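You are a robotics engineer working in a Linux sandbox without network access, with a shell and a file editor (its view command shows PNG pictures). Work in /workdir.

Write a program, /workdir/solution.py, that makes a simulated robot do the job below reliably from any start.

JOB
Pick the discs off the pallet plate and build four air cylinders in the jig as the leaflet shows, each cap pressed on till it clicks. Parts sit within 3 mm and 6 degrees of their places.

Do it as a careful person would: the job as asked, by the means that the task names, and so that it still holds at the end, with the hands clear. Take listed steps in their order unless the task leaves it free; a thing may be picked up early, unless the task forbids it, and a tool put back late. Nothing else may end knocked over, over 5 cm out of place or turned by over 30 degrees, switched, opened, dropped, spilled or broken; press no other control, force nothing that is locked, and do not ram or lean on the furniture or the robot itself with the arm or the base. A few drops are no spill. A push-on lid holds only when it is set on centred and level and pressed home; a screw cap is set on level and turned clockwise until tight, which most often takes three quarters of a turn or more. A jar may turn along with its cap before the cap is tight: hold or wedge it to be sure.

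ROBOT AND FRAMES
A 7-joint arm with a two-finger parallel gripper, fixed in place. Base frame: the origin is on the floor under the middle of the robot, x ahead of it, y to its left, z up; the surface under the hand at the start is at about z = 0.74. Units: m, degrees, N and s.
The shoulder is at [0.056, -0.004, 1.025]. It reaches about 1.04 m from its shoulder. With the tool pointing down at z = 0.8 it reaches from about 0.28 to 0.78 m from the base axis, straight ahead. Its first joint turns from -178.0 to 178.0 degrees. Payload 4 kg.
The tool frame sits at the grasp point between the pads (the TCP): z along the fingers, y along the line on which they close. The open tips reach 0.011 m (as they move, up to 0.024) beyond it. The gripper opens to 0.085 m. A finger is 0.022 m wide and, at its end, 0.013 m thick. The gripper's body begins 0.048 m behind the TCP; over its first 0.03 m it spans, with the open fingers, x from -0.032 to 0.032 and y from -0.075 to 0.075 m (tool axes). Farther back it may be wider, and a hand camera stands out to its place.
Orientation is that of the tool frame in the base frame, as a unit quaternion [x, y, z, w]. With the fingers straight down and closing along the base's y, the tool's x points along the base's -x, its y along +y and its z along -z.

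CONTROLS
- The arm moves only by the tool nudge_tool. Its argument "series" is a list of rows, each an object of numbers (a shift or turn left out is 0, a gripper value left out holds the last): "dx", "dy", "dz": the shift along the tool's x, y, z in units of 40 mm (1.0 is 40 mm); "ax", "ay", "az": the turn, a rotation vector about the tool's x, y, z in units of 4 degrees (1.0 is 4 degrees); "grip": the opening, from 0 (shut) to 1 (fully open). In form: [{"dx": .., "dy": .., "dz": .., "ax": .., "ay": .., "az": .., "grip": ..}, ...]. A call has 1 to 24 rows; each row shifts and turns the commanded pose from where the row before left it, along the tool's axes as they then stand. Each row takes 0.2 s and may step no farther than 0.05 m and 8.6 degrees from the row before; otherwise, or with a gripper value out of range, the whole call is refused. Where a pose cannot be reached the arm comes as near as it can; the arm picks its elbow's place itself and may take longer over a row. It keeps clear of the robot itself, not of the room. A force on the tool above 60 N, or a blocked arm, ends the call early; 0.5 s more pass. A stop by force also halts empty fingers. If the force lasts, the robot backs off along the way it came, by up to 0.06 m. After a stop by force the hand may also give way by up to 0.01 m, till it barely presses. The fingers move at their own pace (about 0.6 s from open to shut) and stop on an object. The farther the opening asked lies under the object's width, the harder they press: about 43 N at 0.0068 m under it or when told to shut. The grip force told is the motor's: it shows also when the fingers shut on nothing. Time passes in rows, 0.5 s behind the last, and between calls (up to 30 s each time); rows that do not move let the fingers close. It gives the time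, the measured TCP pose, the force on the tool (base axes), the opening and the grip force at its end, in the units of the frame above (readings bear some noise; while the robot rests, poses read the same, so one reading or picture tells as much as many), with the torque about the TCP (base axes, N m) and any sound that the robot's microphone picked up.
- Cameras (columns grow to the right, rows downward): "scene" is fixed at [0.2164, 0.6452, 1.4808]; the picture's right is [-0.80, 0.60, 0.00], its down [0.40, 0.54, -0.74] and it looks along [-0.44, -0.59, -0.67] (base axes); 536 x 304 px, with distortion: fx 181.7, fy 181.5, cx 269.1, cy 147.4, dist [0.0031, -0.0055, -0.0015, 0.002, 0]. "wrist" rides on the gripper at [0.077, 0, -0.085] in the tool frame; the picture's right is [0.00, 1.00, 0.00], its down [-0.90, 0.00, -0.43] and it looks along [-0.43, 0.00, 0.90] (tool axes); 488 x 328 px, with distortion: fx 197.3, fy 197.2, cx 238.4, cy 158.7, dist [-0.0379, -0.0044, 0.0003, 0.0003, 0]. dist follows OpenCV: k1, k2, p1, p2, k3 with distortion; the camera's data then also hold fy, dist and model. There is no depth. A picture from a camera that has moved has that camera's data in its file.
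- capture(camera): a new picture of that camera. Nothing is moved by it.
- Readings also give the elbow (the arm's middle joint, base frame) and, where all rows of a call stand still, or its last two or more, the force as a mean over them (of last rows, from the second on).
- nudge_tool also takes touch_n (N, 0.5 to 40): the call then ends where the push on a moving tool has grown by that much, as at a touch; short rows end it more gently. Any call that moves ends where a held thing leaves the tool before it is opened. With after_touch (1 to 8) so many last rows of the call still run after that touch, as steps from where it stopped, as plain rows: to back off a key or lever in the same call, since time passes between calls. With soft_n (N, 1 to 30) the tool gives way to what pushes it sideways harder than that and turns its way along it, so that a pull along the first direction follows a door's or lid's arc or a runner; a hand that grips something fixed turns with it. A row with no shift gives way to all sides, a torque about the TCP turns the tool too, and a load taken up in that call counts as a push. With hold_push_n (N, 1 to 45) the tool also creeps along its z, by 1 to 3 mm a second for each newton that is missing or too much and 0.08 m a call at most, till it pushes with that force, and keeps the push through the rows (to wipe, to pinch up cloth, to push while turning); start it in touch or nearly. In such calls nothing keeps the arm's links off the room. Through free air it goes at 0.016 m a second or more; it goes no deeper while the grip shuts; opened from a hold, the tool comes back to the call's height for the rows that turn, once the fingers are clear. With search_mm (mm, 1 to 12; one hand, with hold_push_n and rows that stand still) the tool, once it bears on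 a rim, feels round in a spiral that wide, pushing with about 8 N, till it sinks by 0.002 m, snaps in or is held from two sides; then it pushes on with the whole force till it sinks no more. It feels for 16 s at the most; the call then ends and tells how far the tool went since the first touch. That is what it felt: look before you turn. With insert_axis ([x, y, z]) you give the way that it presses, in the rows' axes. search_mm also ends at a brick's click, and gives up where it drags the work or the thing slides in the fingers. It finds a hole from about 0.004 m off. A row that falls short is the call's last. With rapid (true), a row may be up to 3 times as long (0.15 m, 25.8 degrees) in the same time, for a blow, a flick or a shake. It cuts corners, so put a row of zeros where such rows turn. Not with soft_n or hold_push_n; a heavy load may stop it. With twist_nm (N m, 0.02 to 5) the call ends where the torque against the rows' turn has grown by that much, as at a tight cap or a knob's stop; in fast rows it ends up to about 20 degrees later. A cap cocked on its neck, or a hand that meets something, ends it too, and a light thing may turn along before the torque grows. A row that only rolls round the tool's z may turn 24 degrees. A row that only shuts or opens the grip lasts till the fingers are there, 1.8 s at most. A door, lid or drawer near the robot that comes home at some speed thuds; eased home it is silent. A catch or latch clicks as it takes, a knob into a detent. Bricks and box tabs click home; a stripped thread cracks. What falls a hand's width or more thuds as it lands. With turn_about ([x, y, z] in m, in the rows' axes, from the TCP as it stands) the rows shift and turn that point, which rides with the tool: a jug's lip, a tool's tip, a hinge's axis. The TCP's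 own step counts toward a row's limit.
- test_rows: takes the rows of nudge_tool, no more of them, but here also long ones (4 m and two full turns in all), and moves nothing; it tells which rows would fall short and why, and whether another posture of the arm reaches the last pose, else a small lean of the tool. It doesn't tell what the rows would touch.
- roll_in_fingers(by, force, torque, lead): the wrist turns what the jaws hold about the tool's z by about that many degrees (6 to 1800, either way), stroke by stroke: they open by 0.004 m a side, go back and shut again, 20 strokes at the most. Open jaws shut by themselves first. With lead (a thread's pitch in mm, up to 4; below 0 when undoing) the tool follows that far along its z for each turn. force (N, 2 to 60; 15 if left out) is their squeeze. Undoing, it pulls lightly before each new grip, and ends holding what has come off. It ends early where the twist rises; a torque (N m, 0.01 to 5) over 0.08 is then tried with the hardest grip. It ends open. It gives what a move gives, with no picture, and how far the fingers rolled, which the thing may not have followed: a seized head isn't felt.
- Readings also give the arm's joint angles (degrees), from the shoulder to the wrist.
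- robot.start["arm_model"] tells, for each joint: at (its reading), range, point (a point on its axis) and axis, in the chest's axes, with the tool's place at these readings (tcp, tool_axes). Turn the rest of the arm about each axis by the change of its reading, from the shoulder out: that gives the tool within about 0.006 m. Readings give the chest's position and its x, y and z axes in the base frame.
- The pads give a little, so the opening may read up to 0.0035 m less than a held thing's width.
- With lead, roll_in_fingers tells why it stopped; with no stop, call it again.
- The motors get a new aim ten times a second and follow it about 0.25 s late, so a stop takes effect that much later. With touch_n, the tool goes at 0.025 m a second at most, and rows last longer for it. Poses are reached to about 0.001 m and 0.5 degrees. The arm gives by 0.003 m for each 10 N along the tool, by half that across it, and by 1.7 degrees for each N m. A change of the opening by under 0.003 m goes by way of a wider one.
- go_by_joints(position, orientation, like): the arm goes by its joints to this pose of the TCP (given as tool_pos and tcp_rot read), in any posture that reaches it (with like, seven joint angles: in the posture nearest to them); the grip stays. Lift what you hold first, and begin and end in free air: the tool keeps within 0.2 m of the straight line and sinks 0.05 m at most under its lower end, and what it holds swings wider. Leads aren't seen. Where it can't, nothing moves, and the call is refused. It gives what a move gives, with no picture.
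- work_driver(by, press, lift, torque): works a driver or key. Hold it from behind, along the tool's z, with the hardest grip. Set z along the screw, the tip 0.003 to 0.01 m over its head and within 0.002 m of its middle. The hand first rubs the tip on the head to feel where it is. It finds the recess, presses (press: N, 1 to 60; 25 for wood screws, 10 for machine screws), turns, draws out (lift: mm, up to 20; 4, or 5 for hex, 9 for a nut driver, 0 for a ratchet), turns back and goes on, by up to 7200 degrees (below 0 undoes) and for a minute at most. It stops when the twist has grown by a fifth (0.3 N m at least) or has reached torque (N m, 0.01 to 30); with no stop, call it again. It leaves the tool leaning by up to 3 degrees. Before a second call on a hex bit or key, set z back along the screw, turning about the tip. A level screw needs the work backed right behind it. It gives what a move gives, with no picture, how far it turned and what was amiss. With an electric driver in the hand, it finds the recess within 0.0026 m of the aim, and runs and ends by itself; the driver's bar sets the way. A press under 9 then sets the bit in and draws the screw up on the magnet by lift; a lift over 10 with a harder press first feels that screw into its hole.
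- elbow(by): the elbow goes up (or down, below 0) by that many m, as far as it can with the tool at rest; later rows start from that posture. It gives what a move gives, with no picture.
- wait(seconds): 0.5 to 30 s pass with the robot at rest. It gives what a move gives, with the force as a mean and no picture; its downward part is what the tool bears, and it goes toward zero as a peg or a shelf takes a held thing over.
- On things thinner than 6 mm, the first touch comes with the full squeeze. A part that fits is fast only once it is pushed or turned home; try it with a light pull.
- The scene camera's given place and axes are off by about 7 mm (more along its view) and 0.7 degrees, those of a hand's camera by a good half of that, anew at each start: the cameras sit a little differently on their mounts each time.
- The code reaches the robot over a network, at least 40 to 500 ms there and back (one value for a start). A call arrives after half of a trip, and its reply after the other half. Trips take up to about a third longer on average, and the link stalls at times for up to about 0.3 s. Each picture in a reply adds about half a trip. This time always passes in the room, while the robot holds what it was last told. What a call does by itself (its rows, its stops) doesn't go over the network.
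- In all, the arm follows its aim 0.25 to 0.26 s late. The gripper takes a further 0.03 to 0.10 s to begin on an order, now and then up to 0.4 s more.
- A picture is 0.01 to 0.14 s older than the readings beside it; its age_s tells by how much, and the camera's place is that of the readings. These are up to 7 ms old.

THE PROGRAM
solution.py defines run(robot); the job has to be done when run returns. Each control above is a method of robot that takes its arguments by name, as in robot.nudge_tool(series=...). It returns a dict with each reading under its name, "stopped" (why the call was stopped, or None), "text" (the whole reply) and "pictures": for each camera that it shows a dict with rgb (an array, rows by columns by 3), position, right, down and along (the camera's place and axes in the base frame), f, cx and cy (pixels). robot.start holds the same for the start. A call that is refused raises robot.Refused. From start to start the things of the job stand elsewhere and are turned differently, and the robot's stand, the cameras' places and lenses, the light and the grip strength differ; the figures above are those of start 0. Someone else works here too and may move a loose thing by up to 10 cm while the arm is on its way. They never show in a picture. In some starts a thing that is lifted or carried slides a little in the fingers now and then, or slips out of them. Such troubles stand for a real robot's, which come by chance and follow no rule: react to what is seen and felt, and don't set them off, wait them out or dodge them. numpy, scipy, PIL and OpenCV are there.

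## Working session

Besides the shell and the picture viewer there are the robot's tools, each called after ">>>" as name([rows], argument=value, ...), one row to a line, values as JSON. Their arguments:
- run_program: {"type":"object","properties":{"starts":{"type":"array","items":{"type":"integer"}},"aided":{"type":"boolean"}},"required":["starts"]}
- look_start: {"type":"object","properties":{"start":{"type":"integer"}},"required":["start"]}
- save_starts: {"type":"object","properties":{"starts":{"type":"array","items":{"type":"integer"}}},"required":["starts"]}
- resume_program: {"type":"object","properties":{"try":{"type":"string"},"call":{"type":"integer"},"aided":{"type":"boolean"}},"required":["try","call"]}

Start 0 reads:
time_s: 0.0
tool_pos: [0.348, -0.2966, 1.058]
tcp_rot: [0.0, 1.0, 0.0, 0.0]
ft_force: [0.6, -0.9, -0.7]
torque: [0.01, 0.0, -0.01]
grip_width: 0.0851
grip_force: 0.0
joint angles: [-45.9, 14.6, 0.1, 87.2, 0.0, 78.2, -134.0]
elbow: [0.1285, -0.0816, 1.4324]
chest position: [-0.0, 0.0002, 1.0249]
chest axes: [[1.0, 0.0, 0.0], [0.0, 1.0, 0.0], [0.0, 0.0, 1.0]]
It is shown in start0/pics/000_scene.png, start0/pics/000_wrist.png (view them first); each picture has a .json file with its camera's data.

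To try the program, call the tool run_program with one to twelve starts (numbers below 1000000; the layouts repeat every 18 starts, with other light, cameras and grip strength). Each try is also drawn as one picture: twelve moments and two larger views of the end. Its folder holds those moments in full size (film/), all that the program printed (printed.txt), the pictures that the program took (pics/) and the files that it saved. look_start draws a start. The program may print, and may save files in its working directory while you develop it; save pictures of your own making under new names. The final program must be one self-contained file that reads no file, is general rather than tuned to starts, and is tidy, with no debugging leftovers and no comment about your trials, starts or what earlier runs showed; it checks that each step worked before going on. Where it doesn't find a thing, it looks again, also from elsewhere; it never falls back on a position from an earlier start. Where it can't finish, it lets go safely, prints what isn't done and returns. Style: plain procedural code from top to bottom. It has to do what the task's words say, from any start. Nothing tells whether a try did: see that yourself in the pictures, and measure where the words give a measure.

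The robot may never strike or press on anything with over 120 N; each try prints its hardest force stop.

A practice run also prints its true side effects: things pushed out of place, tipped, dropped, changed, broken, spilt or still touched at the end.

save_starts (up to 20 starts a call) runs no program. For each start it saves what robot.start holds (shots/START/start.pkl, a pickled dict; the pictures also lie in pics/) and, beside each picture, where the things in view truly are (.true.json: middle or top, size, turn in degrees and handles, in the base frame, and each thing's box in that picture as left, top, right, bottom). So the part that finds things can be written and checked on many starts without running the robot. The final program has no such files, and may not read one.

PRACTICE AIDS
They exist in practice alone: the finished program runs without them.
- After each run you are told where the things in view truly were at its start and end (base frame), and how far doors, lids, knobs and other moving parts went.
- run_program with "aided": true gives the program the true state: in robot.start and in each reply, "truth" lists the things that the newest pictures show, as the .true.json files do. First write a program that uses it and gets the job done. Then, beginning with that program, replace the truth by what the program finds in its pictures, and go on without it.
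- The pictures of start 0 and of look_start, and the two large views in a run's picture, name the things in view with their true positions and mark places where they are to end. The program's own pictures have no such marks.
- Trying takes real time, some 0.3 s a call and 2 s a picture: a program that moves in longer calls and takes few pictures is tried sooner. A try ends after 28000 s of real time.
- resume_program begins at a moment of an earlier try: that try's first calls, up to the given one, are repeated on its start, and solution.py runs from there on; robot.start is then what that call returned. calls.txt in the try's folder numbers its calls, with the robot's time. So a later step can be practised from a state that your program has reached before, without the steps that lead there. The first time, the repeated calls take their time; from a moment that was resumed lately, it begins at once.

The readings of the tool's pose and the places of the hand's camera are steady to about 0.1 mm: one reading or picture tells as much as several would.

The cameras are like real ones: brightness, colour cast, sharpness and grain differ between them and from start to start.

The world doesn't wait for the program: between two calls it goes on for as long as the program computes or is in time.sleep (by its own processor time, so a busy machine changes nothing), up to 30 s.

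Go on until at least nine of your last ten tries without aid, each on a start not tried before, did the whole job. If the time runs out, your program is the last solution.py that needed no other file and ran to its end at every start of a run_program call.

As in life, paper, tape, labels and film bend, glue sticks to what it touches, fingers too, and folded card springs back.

```bash
cd /workdir; ls -laR . | head -50; cat start0/pics/*.json
```

```text
.:
total 16
drwxr-xr-x  4 agent agent 4096 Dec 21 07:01 .
drwxr-xr-x 22 root  root  4096 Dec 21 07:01 ..
drwxr-xr-x  2 agent agent 4096 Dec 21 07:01 pics
drwxr-xr-x  3 agent agent 4096 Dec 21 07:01 start0

./pics:
total 8
drwxr-xr-x 2 agent agent 4096 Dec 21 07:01 .
drwxr-xr-x 4 agent agent 4096 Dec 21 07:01 ..

./start0:
total 12
drwxr-xr-x 3 agent agent 4096 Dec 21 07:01 .
drwxr-xr-x 4 agent agent 4096 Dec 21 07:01 ..
drwxr-xr-x 2 agent agent 4096 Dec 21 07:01 pics

./start0/pics:
total 500
drwxr-xr-x 2 agent agent   4096 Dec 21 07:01 .
drwxr-xr-x 3 agent agent   4096 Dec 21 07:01 ..
-rw-r--r-- 1 agent agent    275 Jan  1  1970 000_scene.json
-rw-r--r-- 1 agent agent 251601 Jan  1  1970 000_scene.png
-rw-r--r-- 1 agent agent    276 Jan  1  1970 000_wrist.json
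-rw-r--r-- 1 agent agent 238070 Jan  1  1970 000_wrist.png
{"position": [0.2164, 0.6452, 1.4808], "right": [-0.7991, 0.6012, 0.0], "down": [0.4048, 0.538, -0.7394], "along": [-0.4445, -0.5908, -0.6733], "f": 181.7, "cx": 269.1, "cy": 147.4, "fy": 181.5, "dist": [0.0031, -0.0055, -0.0015, 0.002, 0], "model": "radial", "age_s": 0.047}{"position": [0.2714, -0.298, 1.1423], "right": [-0.0007, 1.0, -0.0013], "down": [0.9021, 0.0011, 0.4315], "along": [0.4315, -0.0008, -0.9021], "f": 197.3, "cx": 238.4, "cy": 158.7, "fy": 197.2, "dist": [-0.0379, -0.0044, 0.0003, 0.0003, 0], "model": "radial", "age_s": 0.024}
```

View /workdir/start0/pics/000_scene.png

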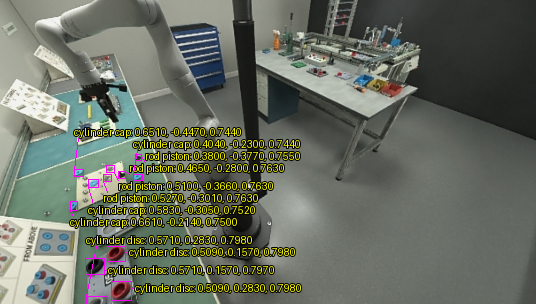

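View /workdir/start0/pics/000_wrist.png

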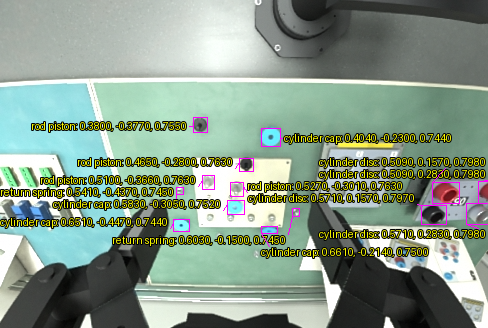

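>>> save_starts(starts=[0,1,2,3,4,5,6,7,8,9,10,11,12,13,14,15,16,17])

```text
shots/0: start.pkl, pics/000_scene.true.json, pics/000_wrist.true.json
shots/1: start.pkl, pics/000_scene.true.json, pics/000_wrist.true.json
shots/2: start.pkl, pics/000_scene.true.json, pics/000_wrist.true.json
shots/3: start.pkl, pics/000_scene.true.json, pics/000_wrist.true.json
shots/4: start.pkl, pics/000_scene.true.json, pics/000_wrist.true.json
shots/5: start.pkl, pics/000_scene.true.json, pics/000_wrist.true.json
shots/6: start.pkl, pics/000_scene.true.json, pics/000_wrist.true.json
shots/7: start.pkl, pics/000_scene.true.json, pics/000_wrist.true.json
shots/8: start.pkl, pics/000_scene.true.json, pics/000_wrist.true.json
shots/9: start.pkl, pics/000_scene.true.json, pics/000_wrist.true.json
shots/10: start.pkl, pics/000_scene.true.json, pics/000_wrist.true.json
shots/11: start.pkl, pics/000_scene.true.json, pics/000_wrist.true.json
shots/12: start.pkl, pics/000_scene.true.json, pics/000_wrist.true.json
shots/13: start.pkl, pics/000_scene.true.json, pics/000_wrist.true.json
shots/14: start.pkl, pics/000_scene.true.json, pics/000_wrist.true.json
shots/15: start.pkl, pics/000_scene.true.json, pics/000_wrist.true.json
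shots/16: start.pkl, pics/000_scene.true.json, pics/000_wrist.true.json
shots/17: start.pkl, pics/000_scene.true.json, pics/000_wrist.true.json
```

>>> look_start(start=1)

```text
time_s: 0.0
tool_pos: [0.4398, -0.1338, 1.0614]
tcp_rot: [0.0, 1.0, 0.0, 0.0]
ft_force: [0.0, -0.4, -0.2]
torque: [0.01, 0.0, -0.01]
grip_width: 0.0853
grip_force: 0.0
joint angles: [-0.8, 13.2, 24.1, 89.4, -5.5, 78.6, -154.6]
elbow: [0.1582, -0.007, 1.4354]
chest position: [-0.0001, 0.0, 1.0248]
chest axes: [[1.0, -0.0004, 0.0], [0.0004, 1.0, 0.0], [0.0, 0.0, 1.0]]
pictures: runs/002_start1/pics/000_scene.png, runs/002_start1/pics/000_wrist.png
```

```bash
cd /workdir; ls -R shots/0; cat shots/0/pics/*.true.json; python3 -c "
import pickle
d=pickle.load(open('shots/0/start.pkl','rb'))
for k,v in d.items():
    if k!='pictures': print(k,v)
    else:
        for c,p in v.items(): print(c,{a:(b if a!='rgb' else b.shape) for a,b in p.items()})
"; nproc; free -g; python3 -V; pip list 2>/dev/null
```

```text
shots/0:
pics
start.pkl

shots/0/pics:
000_scene.json
000_scene.png
000_scene.true.json
000_wrist.json
000_wrist.png
000_wrist.true.json
{"time_s": 0.0, "things": [{"name": "cylinder disc", "centre": [0.509, 0.283, 0.798], "size": [0.04, 0.04, 0.025], "yaw": -90.0, "tilt": 0, "foot_top_z": [0.786, 0.811], "box": [111, 281, 131, 300]}, {"name": "rod piston", "centre": [0.38, -0.377, 0.755], "size": [0.029, 0.029, 0.031], "yaw": -112.0, "tilt": 0, "foot_top_z": [0.74, 0.771], "box": [135, 154, 141, 160]}, {"name": "cylinder disc", "centre": [0.571, 0.157, 0.797], "size": [0.04, 0.04, 0.022], "yaw": -90.0, "tilt": 0, "foot_top_z": [0.786, 0.808], "box": [85, 258, 104, 274]}, {"name": "rod piston", "centre": [0.51, -0.366, 0.763], "size": [0.029, 0.029, 0.031], "yaw": -151.0, "tilt": 0, "foot_top_z":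 [0.748, 0.779], "box": [106, 165, 114, 172]}, {"name": "cylinder disc", "centre": [0.571, 0.283, 0.798], "size": [0.04, 0.04, 0.025], "yaw": -90.0, "tilt": 0, "foot_top_z": [0.786, 0.811], "box": [86, 296, 107, 313]}, {"name": "rod piston", "centre": [0.527, -0.301, 0.763], "size": [0.029, 0.029, 0.031], "yaw": -59.0, "tilt": 0, "foot_top_z": [0.748, 0.779], "box": [103, 174, 111, 181]}, {"name": "return spring", "centre": [0.603, -0.15, 0.745], "size": [0.015, 0.015, 0.011], "yaw": 177.0, "tilt": 0, "foot_top_z": [0.74, 0.751]}, {"name": "cylinder disc", "centre": [0.509, 0.157, 0.798], "size": [0.04, 0.04, 0.025], "yaw": -90.0, "tilt": 0, "foot_top_z": [0.786, 0.811], "box": [107, 246, 125, 261]}, {"name": "rod piston", "centre": [0.465, -0.28, 0.763], "size": [0.029, 0.029, 0.031], "yaw": 112.0, "tilt": 0, "foot_top_z": [0.748, 0.779], "box": [118, 171, 125, 178]}, {"name": "return spring", "centre": [0.541, -0.437, 0.745], "size": [0.015, 0.015, 0.011], "yaw": -75.0, "tilt": 0, "foot_top_z": [0.74, 0.751]}, {"name": "cylinder cap", "centre": [0.583, -0.305, 0.752], "size": [0.04, 0.04, 0.008], "yaw": -87.0, "tilt": 0, "foot_top_z": [0.748, 0.756], "box": [88, 179, 98, 187]}, {"name": "cylinder cap", "centre": [0.404, -0.23, 0.744], "size": [0.04, 0.04, 0.008], "yaw": 95.0, "tilt": 0, "foot_top_z": [0.74, 0.748], "box": [133, 174, 142, 180]}, {"name": "cylinder cap", "centre": [0.651, -0.447, 0.744], "size": [0.04, 0.04, 0.008], "yaw": 175.0, "tilt": 0, "foot_top_z": [0.74, 0.748], "box": [74, 169, 83, 176]}, {"name": "cylinder cap", "centre": [0.661, -0.214, 0.75], "size": [0.04, 0.04, 0.008], "yaw": -103.0, "tilt": 27, "foot_top_z": [0.735, 0.764], "box": [70, 201, 77, 210]}]}{"time_s": 0.0, "things": [{"name": "cylinder disc", "centre": [0.509, 0.283, 0.798], "size":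 [0.04, 0.04, 0.025], "yaw": -90.0, "tilt": 0, "foot_top_z": [0.786, 0.811], "box": [478, 181, 504, 203]}, {"name": "rod piston", "centre": [0.38, -0.377, 0.755], "size": [0.029, 0.029, 0.031], "yaw": -112.0, "tilt": 0, "foot_top_z": [0.74, 0.771], "box": [193, 117, 207, 132]}, {"name": "cylinder disc", "centre": [0.571, 0.157, 0.797], "size": [0.04, 0.04, 0.022], "yaw": -90.0, "tilt": 0, "foot_top_z": [0.786, 0.808], "box": [421, 205, 446, 224]}, {"name": "rod piston", "centre": [0.51, -0.366, 0.763], "size": [0.029, 0.029, 0.031], "yaw": -151.0, "tilt": 0, "foot_top_z": [0.748, 0.779], "box": [202, 175, 214, 189]}, {"name": "cylinder disc", "centre": [0.571, 0.283, 0.798], "size": [0.04, 0.04, 0.025], "yaw": -90.0, "tilt": 0, "foot_top_z": [0.786, 0.811], "box": [466, 203, 491, 224]}, {"name": "rod piston", "centre": [0.527, -0.301, 0.763], "size": [0.029, 0.029, 0.031], "yaw": -59.0, "tilt": 0, "foot_top_z": [0.748, 0.779], "box": [230, 182, 243, 196]}, {"name": "return spring", "centre": [0.603, -0.15, 0.745], "size": [0.015, 0.015, 0.011], "yaw": 177.0, "tilt": 0, "foot_top_z": [0.74, 0.751], "box": [292, 208, 299, 216]}, {"name": "cylinder disc", "centre": [0.509, 0.157, 0.798], "size": [0.04, 0.04, 0.025], "yaw": -90.0, "tilt": 0, "foot_top_z": [0.786, 0.811], "box": [432, 182, 459, 203]}, {"name": "rod piston", "centre": [0.465, -0.28, 0.763], "size": [0.029, 0.029, 0.031], "yaw": 112.0, "tilt": 0, "foot_top_z": [0.748, 0.779], "box": [239, 158, 253, 171]}, {"name": "return spring", "centre": [0.541, -0.437, 0.745], "size": [0.015, 0.015, 0.011], "yaw": -75.0, "tilt": 0, "foot_top_z": [0.74, 0.751], "box": [176, 187, 183, 194]}, {"name": "cylinder cap", "centre": [0.583, -0.305, 0.752], "size": [0.04, 0.04, 0.008], "yaw": -87.0, "tilt": 0, "foot_top_z": [0.748, 0.756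], "box": [227, 200, 244, 214]}, {"name": "cylinder cap", "centre": [0.404, -0.23, 0.744], "size": [0.04, 0.04, 0.008], "yaw": 95.0, "tilt": 0, "foot_top_z": [0.74, 0.748], "box": [261, 128, 280, 146]}, {"name": "cylinder cap", "centre": [0.651, -0.447, 0.744], "size": [0.04, 0.04, 0.008], "yaw": 175.0, "tilt": 0, "foot_top_z": [0.74, 0.748], "box": [173, 219, 189, 231]}, {"name": "cylinder cap", "centre": [0.661, -0.214, 0.75], "size": [0.04, 0.04, 0.008], "yaw": -103.0, "tilt": 27, "foot_top_z": [0.735, 0.764], "box": [261, 226, 277, 233]}]}stopped None
text time_s: 0.0
tool_pos: [0.348, -0.2966, 1.058]
tcp_rot: [0.0, 1.0, 0.0, 0.0]
ft_force: [0.6, -0.9, -0.7]
torque: [0.01, 0.0, -0.01]
grip_width: 0.0851
grip_force: 0.0
joint angles: [-45.9, 14.6, 0.1, 87.2, 0.0, 78.2, -134.0]
elbow: [0.1285, -0.0816, 1.4324]
chest position: [-0.0, 0.0002, 1.0249]
chest axes: [[1.0, 0.0, 0.0], [0.0, 1.0, 0.0], [0.0, 0.0, 1.0]]
time_s 0.0
tool_pos [0.348, -0.2966, 1.058]
tcp_rot [0.0, 1.0, 0.0, 0.0]
ft_force [0.6, -0.9, -0.7]
torque [0.01, 0.0, -0.01]
grip_width 0.0851
grip_force 0.0
joint angles [-45.9, 14.6, 0.1, 87.2, 0.0, 78.2, -134.0]
elbow [0.1285, -0.0816, 1.4324]
chest position [-0.0, 0.0002, 1.0249]
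chest axes [[1.0, 0.0, 0.0], [0.0, 1.0, 0.0], [0.0, 0.0, 1.0]]
scene {'position': array([0.2164, 0.6452, 1.4808]), 'right': array([-0.7991,  0.6012,  0.    ]), 'down': array([ 0.4048,  0.538 , -0.7394]), 'along': array([-0.4445, -0.5908, -0.6733]), 'f': 181.7, 'cx': 269.1, 'cy': 147.4, 'fy': 181.5, 'dist': array([ 0.0031, -0.0055, -0.0015,  0.002 ,  0.    ]), 'model': 'radial', 'age_s': 0.047, 'rgb': (304, 536, 3)}
wrist {'position': array([ 0.2714, -0.298 ,  1.1423]), 'right': array([-7.0e-04,  1.0e+00, -1.3e-03]), 'down': array([0.9021, 0.0011, 0.4315]), 'along': array([ 4.315e-01, -8.000e-04, -9.021e-01]), 'f': 197.3, 'cx': 238.4, 'cy': 158.7, 'fy': 197.2, 'dist': array([-0.0379, -0.0044,  0.0003,  0.0003,  0.    ]), 'model': 'radial', 'age_s': 0.024, 'rgb': (328, 488, 3)}
arm_model {'at': [-45.92, 14.58, 0.12, 87.24, -0.03, 78.19, -133.96], 'range': [[-175.0, 175.0], [-126.0, 126.0], [-175.0, 175.0], [2.0, 145.0], [-175.0, 175.0], [-117.0, 117.0], [-175.0, 175.0]], 'point': [[0.06, 0.0, -0.1284], [0.0561, -0.0037, 0.0], [0.0884, -0.0462, 0.2036], [0.1298, -0.0798, 0.4072], [0.276, -0.2223, 0.3645], [0.3481, -0.2968, 0.3428], [0.3482, -0.2966, 0.1754]], 'axis': [[0.0, 0.0, 1.0], [0.7184, 0.6956, 0.0], [-0.1751, 0.1808, -0.9678], [0.7198, 0.6942, -0.0005], [-0.6794, 0.7046, 0.2048], [0.7199, 0.6941, 0.0001], [0.0, -0.0001, 1.0]], 'slides': [False, False, False, False, False, False, False], 'tcp': [0.3482, -0.2966, 0.0333], 'tool_axes': [[-1.0, 0.0001, 0.0], [0.0001, 1.0, 0.0001], [0.0, 0.0001, -1.0]]}
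2
               total        used        free      shared  buff/cache   available
Mem:               3           0           3           0           0           3
Swap:              0           0           0
Python 3.13.15
```

```bash
cd /workdir; mkdir -p v; python3 -c "
import cv2,numpy,scipy,PIL;print(cv2.__version__,numpy.__version__,scipy.__version__)
import pickle
for s in [0,1,2,3]:
    d=pickle.load(open(f'shots/{s}/start.pkl','rb'))
    a=cv2.resize(d['pictures']['scene']['rgb'],None,fx=3,fy=3,interpolation=cv2.INTER_CUBIC)
    b=cv2.resize(d['pictures']['wrist']['rgb'],None,fx=3,fy=3,interpolation=cv2.INTER_CUBIC)
    cv2.imwrite(f'v/s{s}.png',a[...,::-1]);cv2.imwrite(f'v/w{s}.png',b[...,::-1])
"
```

```text
4.12.0 2.3.5 1.16.1
```

View /workdir/v/s0.png

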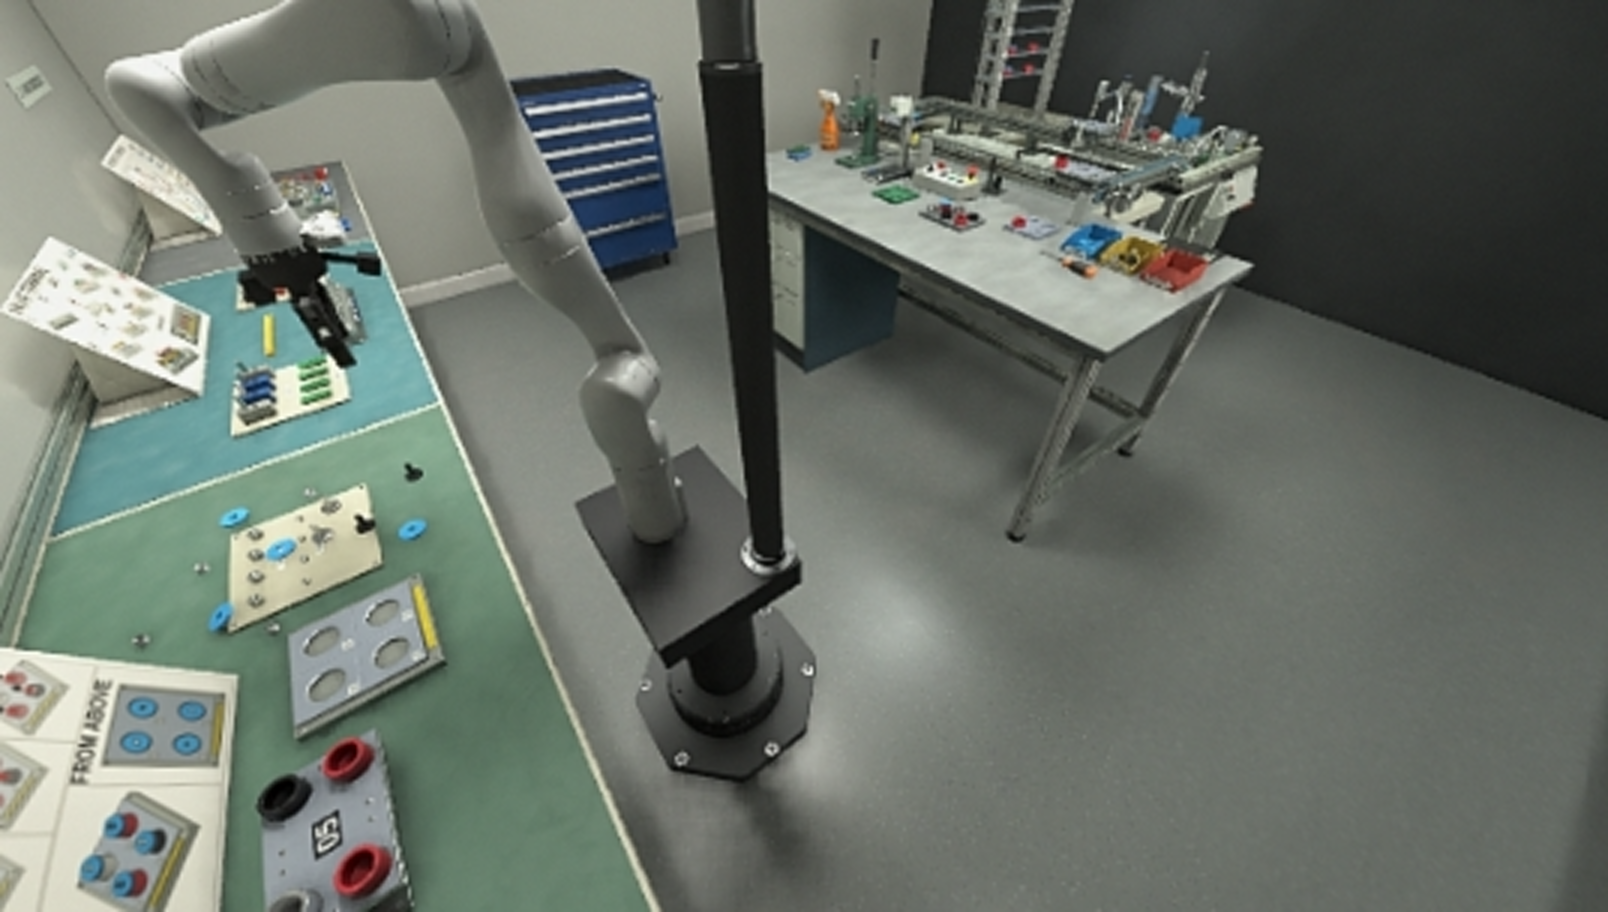

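View /workdir/v/w0.png

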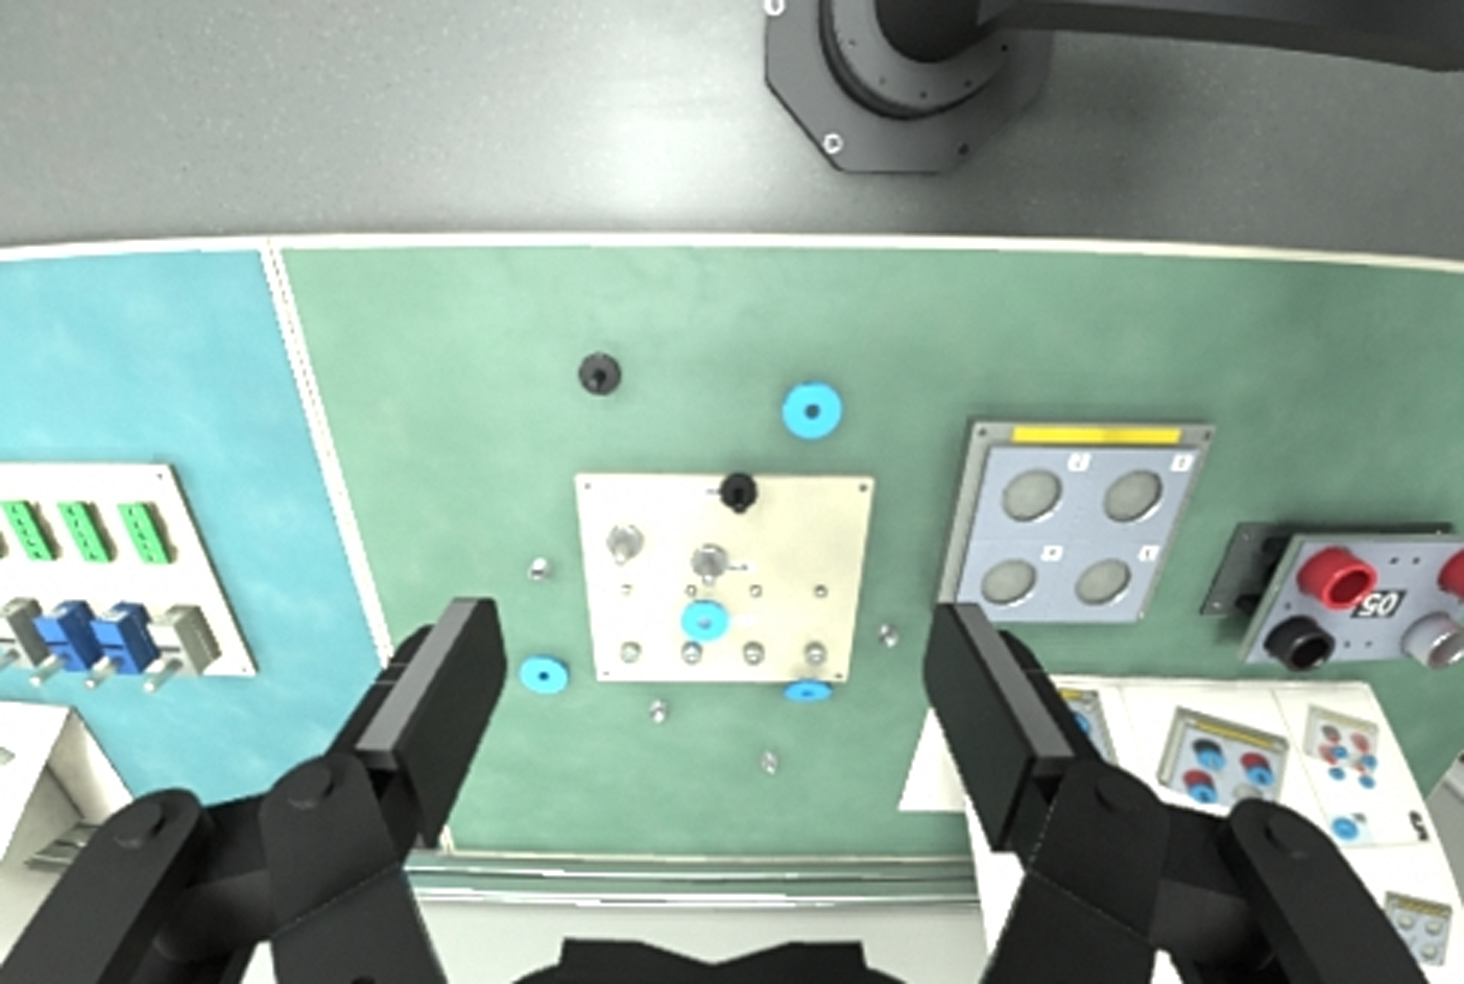

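View /workdir/v/w1.png

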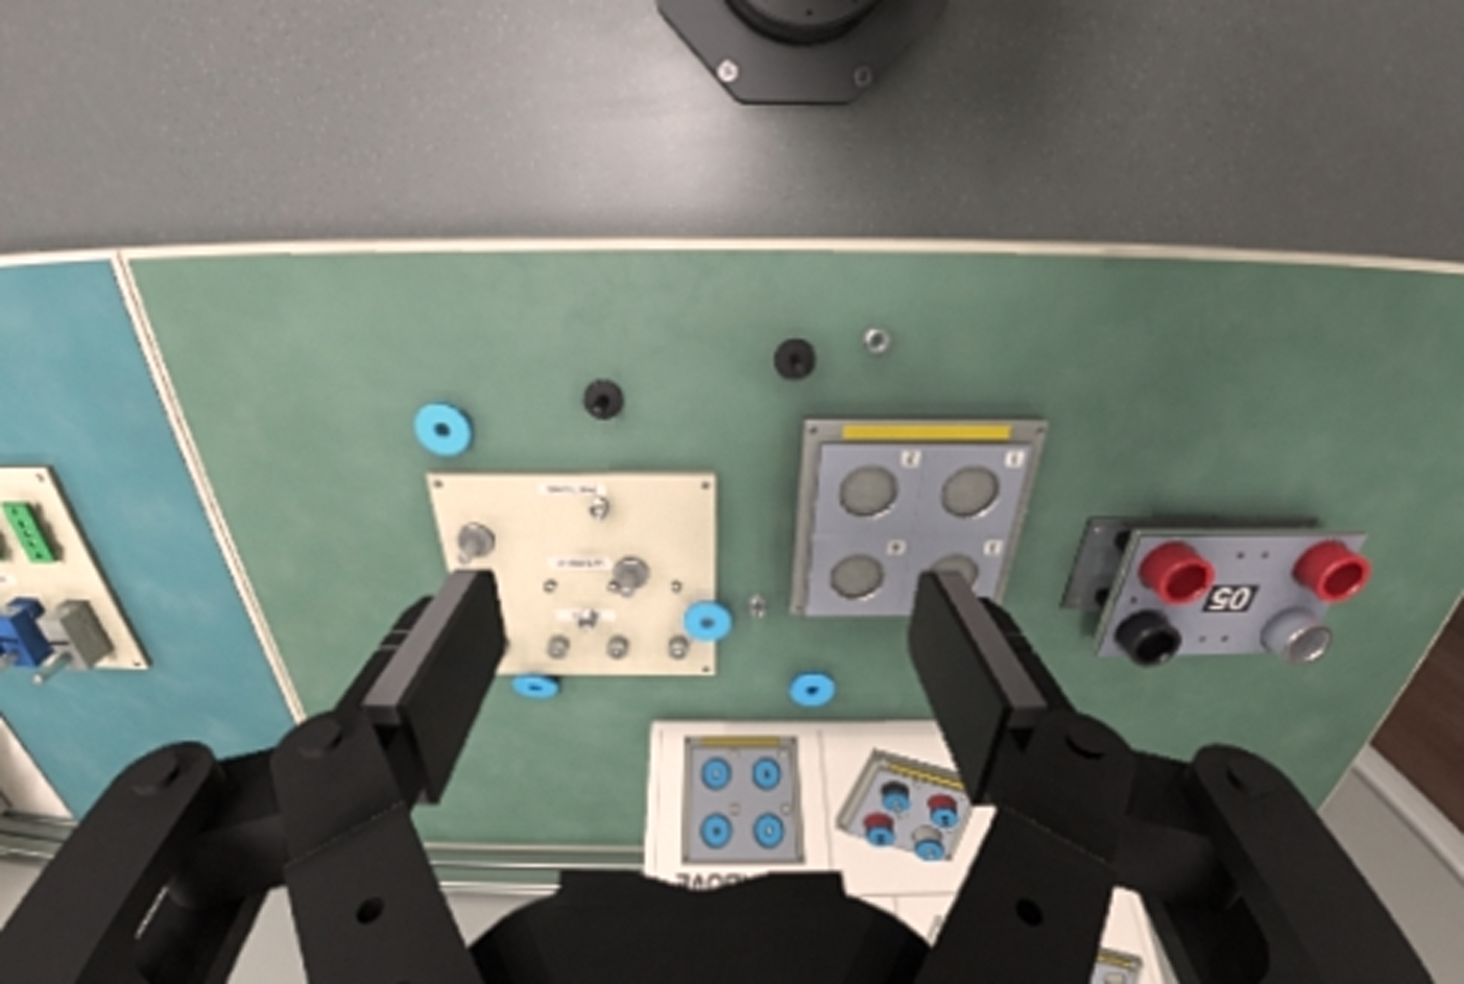

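```bash
cd /workdir; python3 -c "
import cv2,numpy as np,pickle,json
ims=[]
for s in range(18):
    d=pickle.load(open(f'shots/{s}/start.pkl','rb'))
    b=d['pictures']['wrist']['rgb'].copy()
    print(s,d['tool_pos'],d['tcp_rot'],b.shape,d['pictures']['wrist']['f'],d['pictures']['scene']['position'],d['chest position'],d['joint angles'])
    b=cv2.resize(b,(732,492),interpolation=cv2.INTER_CUBIC)
    cv2.putText(b,str(s),(10,30),0,1,(255,255,0),2)
    ims.append(b)
for k in range(3):
    I=ims[6*k:6*k+6]
    cv2.imwrite(f'v/all{k}.png',np.vstack([np.hstack(I[0:2]),np.hstack(I[2:4]),np.hstack(I[4:6])])[...,::-1])
for s in range(18):
    T={}
    for c in ['scene','wrist']:
        for t in json.load(open(f'shots/{s}/pics/000_{c}.true.json'))['things']:
            T[(t['name'],tuple(t['centre']))]=t
    print('---',s)
    for k in sorted(T): print('  ',k,T[k]['size'],T[k]['yaw'],T[k]['tilt'],T[k]['foot_top_z'])
" > v/log.txt; head -120 v/log.txt
```

```text
0 [0.348, -0.2966, 1.058] [0.0, 1.0, 0.0, 0.0] (328, 488, 3) 197.3 [0.2164 0.6452 1.4808] [-0.0, 0.0002, 1.0249] [-45.9, 14.6, 0.1, 87.2, 0.0, 78.2, -134.0]
1 [0.4398, -0.1338, 1.0614] [0.0, 1.0, 0.0, 0.0] (328, 488, 3) 197.3 [ 0.0548 -0.6453  1.3218] [-0.0001, 0.0, 1.0248] [-0.8, 13.2, 24.1, 89.4, -5.5, 78.6, -154.6]
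2 [0.5099, -0.1878, 0.9866] [0.0, 1.0, 0.0, 0.0] (328, 488, 3) 197.3 [ 0.0512 -0.4952  1.4799] [0.0002, -0.0001, 1.0248] [1.6, 30.0, 39.6, 83.4, -19.4, 73.5, -140.4]
3 [0.3302, 0.2628, 1.0517] [0.0, 1.0, 0.0, 0.0] (328, 488, 3) 197.3 [ 0.4011 -0.644   1.321 ] [0.0001, 0.0001, 1.0248] [39.9, 10.1, -5.0, 94.4, 0.9, 75.6, 135.0]
4 [0.4555, 0.0629, 1.0344] [0.0, 1.0, 0.0, 0.0] (328, 488, 3) 197.3 [ 0.0543 -0.6444  1.3223] [-0.0, 0.0001, 1.0248] [-34.7, 25.3, -64.2, 91.5, 23.2, 77.9, 147.7]
5 [0.5333, -0.1038, 0.987] [0.0, 1.0, 0.0, 0.0] (328, 488, 3) 197.3 [0.052  0.6439 1.4812] [0.0, -0.0, 1.0249] [14.4, 30.5, 43.7, 84.0, -21.4, 74.0, -148.9]
6 [0.4361, -0.1457, 1.0749] [0.0, 1.0, 0.0, 0.0] (328, 488, 3) 197.3 [0.0498 0.4937 1.3212] [0.0001, -0.0001, 1.0247] [-3.2, 12.9, 23.4, 87.2, -5.2, 80.9, -153.1]
7 [0.4188, 0.1896, 1.0746] [0.001, 1.0, 0.0, 0.0] (328, 488, 3) 197.3 [0.0513 0.6427 1.3229] [-0.0001, -0.0001, 1.0248] [2.9, 16.0, -33.3, 85.2, 8.8, 81.4, 143.4]
8 [0.5356, -0.0926, 0.9965] [0.0, 1.0, 0.0, 0.0] (328, 488, 3) 197.3 [ 0.0574 -0.6491  1.323 ] [0.0, -0.0001, 1.0248] [14.3, 29.4, 41.1, 82.9, -19.5, 75.0, -151.8]
9 [0.2322, 0.397, 1.0562] [0.001, 1.0, 0.0, 0.0] (328, 488, 3) 197.3 [ 0.0569 -0.498   1.3225] [0.0, -0.0001, 1.025] [65.0, 17.2, -2.0, 84.0, 0.6, 78.7, 113.0]
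10 [0.4638, -0.1191, 1.0391] [0.0, 1.0, 0.0, 0.0] (328, 488, 3) 197.3 [ 0.2223 -0.4945  1.3208] [0.0001, -0.0001, 1.0247] [20.1, 20.3, 51.6, 90.0, -16.1, 77.6, -146.7]
11 [0.3955, 0.3136, 1.0088] [0.0, 1.0, 0.0, 0.0] (328, 488, 3) 197.3 [ 0.2208 -0.4942  1.3208] [-0.0, 0.0002, 1.025] [37.3, 22.7, -8.3, 85.2, 3.3, 72.3, 134.1]
12 [0.4755, -0.0263, 1.0754] [0.001, 1.0, 0.0, 0.001] (328, 488, 3) 197.3 [ 0.4045 -0.6454  1.4813] [-0.0001, -0.0001, 1.0249] [125.8, -42.9, 82.9, 85.8, 43.0, 97.8, 141.8]
13 [0.4814, 0.1395, 1.0291] [0.001, 1.0, 0.0, 0.0] (328, 488, 3) 197.3 [ 0.398  -0.6459  1.4796] [-0.0001, -0.0, 1.0247] [-14.3, 27.4, -50.9, 84.5, 21.5, 78.2, 142.1]
14 [0.4434, -0.2739, 1.0673] [0.0, 1.0, 0.0, 0.0] (328, 488, 3) 197.3 [0.0538 0.4967 1.4799] [0.0, -0.0001, 1.0248] [-19.2, 22.9, 25.9, 75.4, -9.9, 83.9, -135.6]
15 [0.4006, 0.3305, 1.0031] [0.0, 1.0, 0.0, 0.0] (328, 488, 3) 197.3 [ 0.4037 -0.4961  1.4802] [-0.0001, -0.0001, 1.0248] [38.7, 24.9, -8.0, 82.8, 3.5, 72.5, 132.9]
16 [0.322, 0.3282, 1.0525] [0.0, 1.0, 0.0, 0.0] (328, 488, 3) 197.3 [ 0.0544 -0.6451  1.4816] [0.0, -0.0, 1.0247] [49.6, 15.7, -2.2, 86.8, 0.6, 77.5, 128.1]
17 [0.4167, 0.1944, 1.056] [0.0, 1.0, 0.0, 0.0] (328, 488, 3) 197.3 [ 0.0537 -0.6437  1.3228] [-0.0, 0.0002, 1.0248] [2.0, 17.0, -35.6, 88.0, 10.0, 78.2, 141.5]
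--- 0
   ('cylinder cap', (0.404, -0.23, 0.744)) [0.04, 0.04, 0.008] 95.0 0 [0.74, 0.748]
   ('cylinder cap', (0.583, -0.305, 0.752)) [0.04, 0.04, 0.008] -87.0 0 [0.748, 0.756]
   ('cylinder cap', (0.651, -0.447, 0.744)) [0.04, 0.04, 0.008] 175.0 0 [0.74, 0.748]
   ('cylinder cap', (0.661, -0.214, 0.75)) [0.04, 0.04, 0.008] -103.0 27 [0.735, 0.764]
   ('cylinder disc', (0.509, 0.157, 0.798)) [0.04, 0.04, 0.025] -90.0 0 [0.786, 0.811]
   ('cylinder disc', (0.509, 0.283, 0.798)) [0.04, 0.04, 0.025] -90.0 0 [0.786, 0.811]
   ('cylinder disc', (0.571, 0.157, 0.797)) [0.04, 0.04, 0.022] -90.0 0 [0.786, 0.808]
   ('cylinder disc', (0.571, 0.283, 0.798)) [0.04, 0.04, 0.025] -90.0 0 [0.786, 0.811]
   ('return spring', (0.541, -0.437, 0.745)) [0.015, 0.015, 0.011] -75.0 0 [0.74, 0.751]
   ('return spring', (0.603, -0.15, 0.745)) [0.015, 0.015, 0.011] 177.0 0 [0.74, 0.751]
   ('rod piston', (0.38, -0.377, 0.755)) [0.029, 0.029, 0.031] -112.0 0 [0.74, 0.771]
   ('rod piston', (0.465, -0.28, 0.763)) [0.029, 0.029, 0.031] 112.0 0 [0.748, 0.779]
   ('rod piston', (0.51, -0.366, 0.763)) [0.029, 0.029, 0.031] -151.0 0 [0.748, 0.779]
   ('rod piston', (0.527, -0.301, 0.763)) [0.029, 0.029, 0.031] -59.0 0 [0.748, 0.779]
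--- 1
   ('cylinder cap', (0.519, -0.33, 0.744)) [0.04, 0.04, 0.008] -168.0 0 [0.74, 0.748]
   ('cylinder cap', (0.688, -0.137, 0.752)) [0.04, 0.04, 0.008] 114.0 0 [0.748, 0.756]
   ('cylinder cap', (0.765, -0.293, 0.749)) [0.04, 0.04, 0.008] -33.0 20 [0.735, 0.762]
   ('cylinder cap', (0.773, -0.041, 0.744)) [0.04, 0.04, 0.008] -32.0 0 [0.74, 0.748]
   ('cylinder disc', (0.609, 0.207, 0.798)) [0.04, 0.04, 0.025] -90.0 0 [0.786, 0.811]
   ('cylinder disc', (0.609, 0.333, 0.798)) [0.04, 0.04, 0.025] -90.0 0 [0.786, 0.811]
   ('cylinder disc', (0.671, 0.207, 0.797)) [0.04, 0.04, 0.022] -90.0 0 [0.786, 0.808]
   ('cylinder disc', (0.671, 0.333, 0.798)) [0.04, 0.04, 0.025] -90.0 0 [0.786, 0.811]
   ('return spring', (0.453, -0.021, 0.745)) [0.015, 0.015, 0.011] 167.0 0 [0.74, 0.751]
   ('return spring', (0.58, -0.219, 0.753)) [0.015, 0.015, 0.011] -148.0 0 [0.748, 0.759]
   ('return spring', (0.687, -0.238, 0.753)) [0.015, 0.015, 0.011] -42.0 0 [0.748, 0.759]
   ('rod piston', (0.468, -0.076, 0.755)) [0.029, 0.029, 0.031] 91.0 0 [0.74, 0.771]
   ('rod piston', (0.497, -0.211, 0.755)) [0.029, 0.029, 0.031] 3.0 0 [0.74, 0.771]
   ('rod piston', (0.611, -0.32, 0.763)) [0.029, 0.029, 0.031] -141.0 0 [0.748, 0.779]
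   ('rod piston', (0.641, -0.199, 0.763)) [0.029, 0.029, 0.031] 173.0 0 [0.748, 0.779]
--- 2
   ('cylinder cap', (0.42, -0.245, 0.744)) [0.04, 0.04, 0.008] -7.0 0 [0.74, 0.748]
   ('cylinder cap', (0.569, -0.056, 0.744)) [0.04, 0.04, 0.008] -28.0 0 [0.74, 0.748]
   ('cylinder cap', (0.618, 0.019, 0.744)) [0.04, 0.04, 0.008] -139.0 0 [0.74, 0.748]
   ('cylinder cap', (0.627, -0.358, 0.744)) [0.04, 0.04, 0.008] 94.0 0 [0.74, 0.748]
   ('cylinder disc', (0.509, 0.257, 0.798)) [0.04, 0.04, 0.025] -90.0 0 [0.786, 0.811]
   ('cylinder disc', (0.509, 0.383, 0.798)) [0.04, 0.04, 0.025] -90.0 0 [0.786, 0.811]
   ('cylinder disc', (0.571, 0.257, 0.797)) [0.04, 0.04, 0.022] -90.0 0 [0.786, 0.808]
   ('cylinder disc', (0.571, 0.383, 0.798)) [0.04, 0.04, 0.025] -90.0 0 [0.786, 0.811]
   ('return spring', (0.456, -0.181, 0.753)) [0.015, 0.015, 0.011] 32.0 0 [0.748, 0.759]
   ('return spring', (0.564, -0.309, 0.747)) [0.015, 0.015, 0.011] 178.0 90 [0.738, 0.757]
   ('return spring', (0.567, -0.128, 0.753)) [0.015, 0.015, 0.011] 89.0 0 [0.748, 0.759]
   ('return spring', (0.595, 0.106, 0.745)) [0.015, 0.015, 0.011] 85.0 0 [0.74, 0.751]
   ('rod piston', (0.508, -0.329, 0.755)) [0.029, 0.029, 0.031] -94.0 0 [0.74, 0.771]
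   ('rod piston', (0.545, -0.184, 0.763)) [0.029, 0.029, 0.031] -151.0 0 [0.748, 0.779]
   ('rod piston', (0.648, -0.065, 0.755)) [0.029, 0.029, 0.031] -19.0 0 [0.74, 0.771]
   ('rod piston', (0.722, -0.25, 0.755)) [0.029, 0.029, 0.031] -56.0 0 [0.74, 0.771]
--- 3
   ('cylinder cap', (0.428, -0.152, 0.744)) [0.04, 0.04, 0.008] 78.0 0 [0.74, 0.748]
   ('cylinder cap', (0.484, -0.409, 0.744)) [0.04, 0.04, 0.008] 47.0 0 [0.74, 0.748]
   ('cylinder cap', (0.683, -0.05, 0.744)) [0.04, 0.04, 0.008] 78.0 0 [0.74, 0.748]
   ('cylinder cap', (0.693, 0.073, 0.744)) [0.04, 0.04, 0.008] 23.0 0 [0.74, 0.748]
   ('cylinder disc', (0.559, 0.157, 0.798)) [0.04, 0.04, 0.025] -90.0 0 [0.786, 0.811]
   ('cylinder disc', (0.559, 0.283, 0.798)) [0.04, 0.04, 0.025] -90.0 0 [0.786, 0.811]
   ('cylinder disc', (0.621, 0.157, 0.797)) [0.04, 0.04, 0.022] -90.0 0 [0.786, 0.808]
   ('cylinder disc', (0.621, 0.283, 0.798)) [0.04, 0.04, 0.025] -90.0 0 [0.786, 0.811]
   ('return spring', (0.408, -0.133, 0.745)) [0.015, 0.015, 0.011] -91.0 0 [0.74, 0.751]
   ('return spring', (0.584, -0.227, 0.753)) [0.015, 0.015, 0.011] -136.0 0 [0.748, 0.759]
   ('return spring', (0.607, -0.278, 0.753)) [0.015, 0.015, 0.011] -58.0 0 [0.748, 0.759]
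   ('return spring', (0.721, -0.147, 0.745)) [0.015, 0.015, 0.011] -28.0 0 [0.74, 0.751]
   ('rod piston', (0.533, -0.337, 0.763)) [0.029, 0.029, 0.031] 73.0 0 [0.748, 0.779]
   ('rod piston', (0.588, -0.35, 0.763)) [0.029, 0.029, 0.031] 87.0 0 [0.748, 0.779]
   ('rod piston', (0.639, -0.136, 0.755)) [0.029, 0.029, 0.031] -34.0 0 [0.74, 0.771]
   ('rod piston', (0.748, -0.425, 0.755)) [0.029, 0.029, 0.031] -7.0 0 [0.74, 0.771]
--- 4
   ('cylinder cap', (0.402, 0.022, 0.755)) [0.04, 0.04, 0.008] 144.0 50 [0.732, 0.778]
   ('cylinder cap', (0.576, -0.236, 0.752)) [0.04, 0.04, 0.008] -19.0 0 [0.748, 0.756]
   ('cylinder cap', (0.653, -0.069, 0.744)) [0.04, 0.04, 0.008] -126.0 0 [0.74, 0.748]
   ('cylinder cap', (0.707, -0.265, 0.744)) [0.04, 0.04, 0.008] 178.0 0 [0.74, 0.748]
   ('cylinder disc', (0.509, 0.207, 0.798)) [0.04, 0.04, 0.025] -90.0 0 [0.786, 0.811]
   ('cylinder disc', (0.509, 0.333, 0.798)) [0.04, 0.04, 0.025] -90.0 0 [0.786, 0.811]
   ('cylinder disc', (0.571, 0.207, 0.797)) [0.04, 0.04, 0.022] -90.0 0 [0.786, 0.808]
   ('cylinder disc', (0.571, 0.333, 0.798)) [0.04, 0.04, 0.025] -90.0 0 [0.786, 0.811]
   ('pallet plate', (0.54, 0.27, 0.767)) [0.115, 0.185, 0.044] 0.0 0 [0.745, 0.789]
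   ('return spring', (0.459, -0.257, 0.753)) [0.015, 0.015, 0.011] -79.0 0 [0.748, 0.759]
   ('return spring', (0.51, -0.153, 0.753)) [0.015, 0.015, 0.011] -41.0 0 [0.748, 0.759]
   ('return spring', (0.585, -0.092, 0.745)) [0.015, 0.015, 0.011] -7.0 0 [0.74, 0.751]
   ('rod piston', (0.338, -0.144, 0.755)) [0.029, 0.029, 0.031] 63.0 0 [0.74, 0.771]
   ('rod piston', (0.483, -0.362, 0.76)) [0.029, 0.029, 0.031] -7.0 26 [0.739, 0.781]
   ('rod piston', (0.646, -0.263, 0.763)) [0.029, 0.029, 0.031] -155.0 0 [0.748, 0.779]
   ('rod piston', (0.659, -0.003, 0.755)) [0.029, 0.029, 0.031] -129.0 0 [0.74, 0.771]
--- 5
   ('cylinder cap', (0.435, -0.118, 0.744)) [0.04, 0.04, 0.008] -112.0 0 [0.74, 0.748]
   ('cylinder cap', (0.54, -0.255, 0.753)) [0.04, 0.04, 0.008] 88.0 6 [0.747, 0.76]
   ('cylinder cap', (0.561, -0.175, 0.756)) [0.04, 0.04, 0.008] -117.0 17 [0.743, 0.768]
   ('cylinder cap', (0.694, -0.264, 0.744)) [0.04, 0.04, 0.008] 135.0 0 [0.74, 0.748]
   ('cylinder disc', (0.509, 0.207, 0.798)) [0.04, 0.04, 0.025] -90.0 0 [0.786, 0.811]
   ('cylinder disc', (0.509, 0.333, 0.798)) [0.04, 0.04, 0.025] -90.0 0 [0.786, 0.811]
   ('cylinder disc', (0.571, 0.207, 0.797)) [0.04, 0.04, 0.022] -90.0 0 [0.786, 0.808]
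   ('cylinder disc', (0.571, 0.333, 0.798)) [0.04, 0.04, 0.025] -90.0 0 [0.786, 0.811]
   ('leaflet', (0.782, 0.041, 0.873)) [0.42, 0.193, 0.265] -90.0 0 [0.74, 1.005]
   ('return spring', (0.379, -0.281, 0.745)) [0.015, 0.015, 0.011] -97.0 0 [0.74, 0.751]
   ('return spring', (0.487, -0.261, 0.753)) [0.015, 0.015, 0.011] 64.0 0 [0.748, 0.759]
   ('return spring', (0.633, -0.198, 0.753)) [0.015, 0.015, 0.011] 16.0 0 [0.748, 0.759]
   ('rod piston', (0.573, -0.4, 0.755)) [0.029, 0.029, 0.031] 43.0 0 [0.74, 0.771]
   ('rod piston', (0.629, -0.416, 0.755)) [0.029, 0.029, 0.031] 12.0 0 [0.74, 0.771]
   ('rod piston', (0.64, 0.107, 0.755)) [0.029, 0.029, 0.031] -40.0 0 [0.74, 0.771]
   ('rod piston', (0.647, -0.084, 0.755)) [0.029, 0.029, 0.031] -47.0 0 [0.74, 0.771]
--- 6
   ('cylinder cap', (0.455, -0.208, 0.744)) [0.04, 0.04, 0.008] -66.0 0 [0.74, 0.748]
   ('cylinder cap', (0.535, 0.116, 0.754)) [0.04, 0.04, 0.008] 74.0 46 [0.734, 0.773]
```

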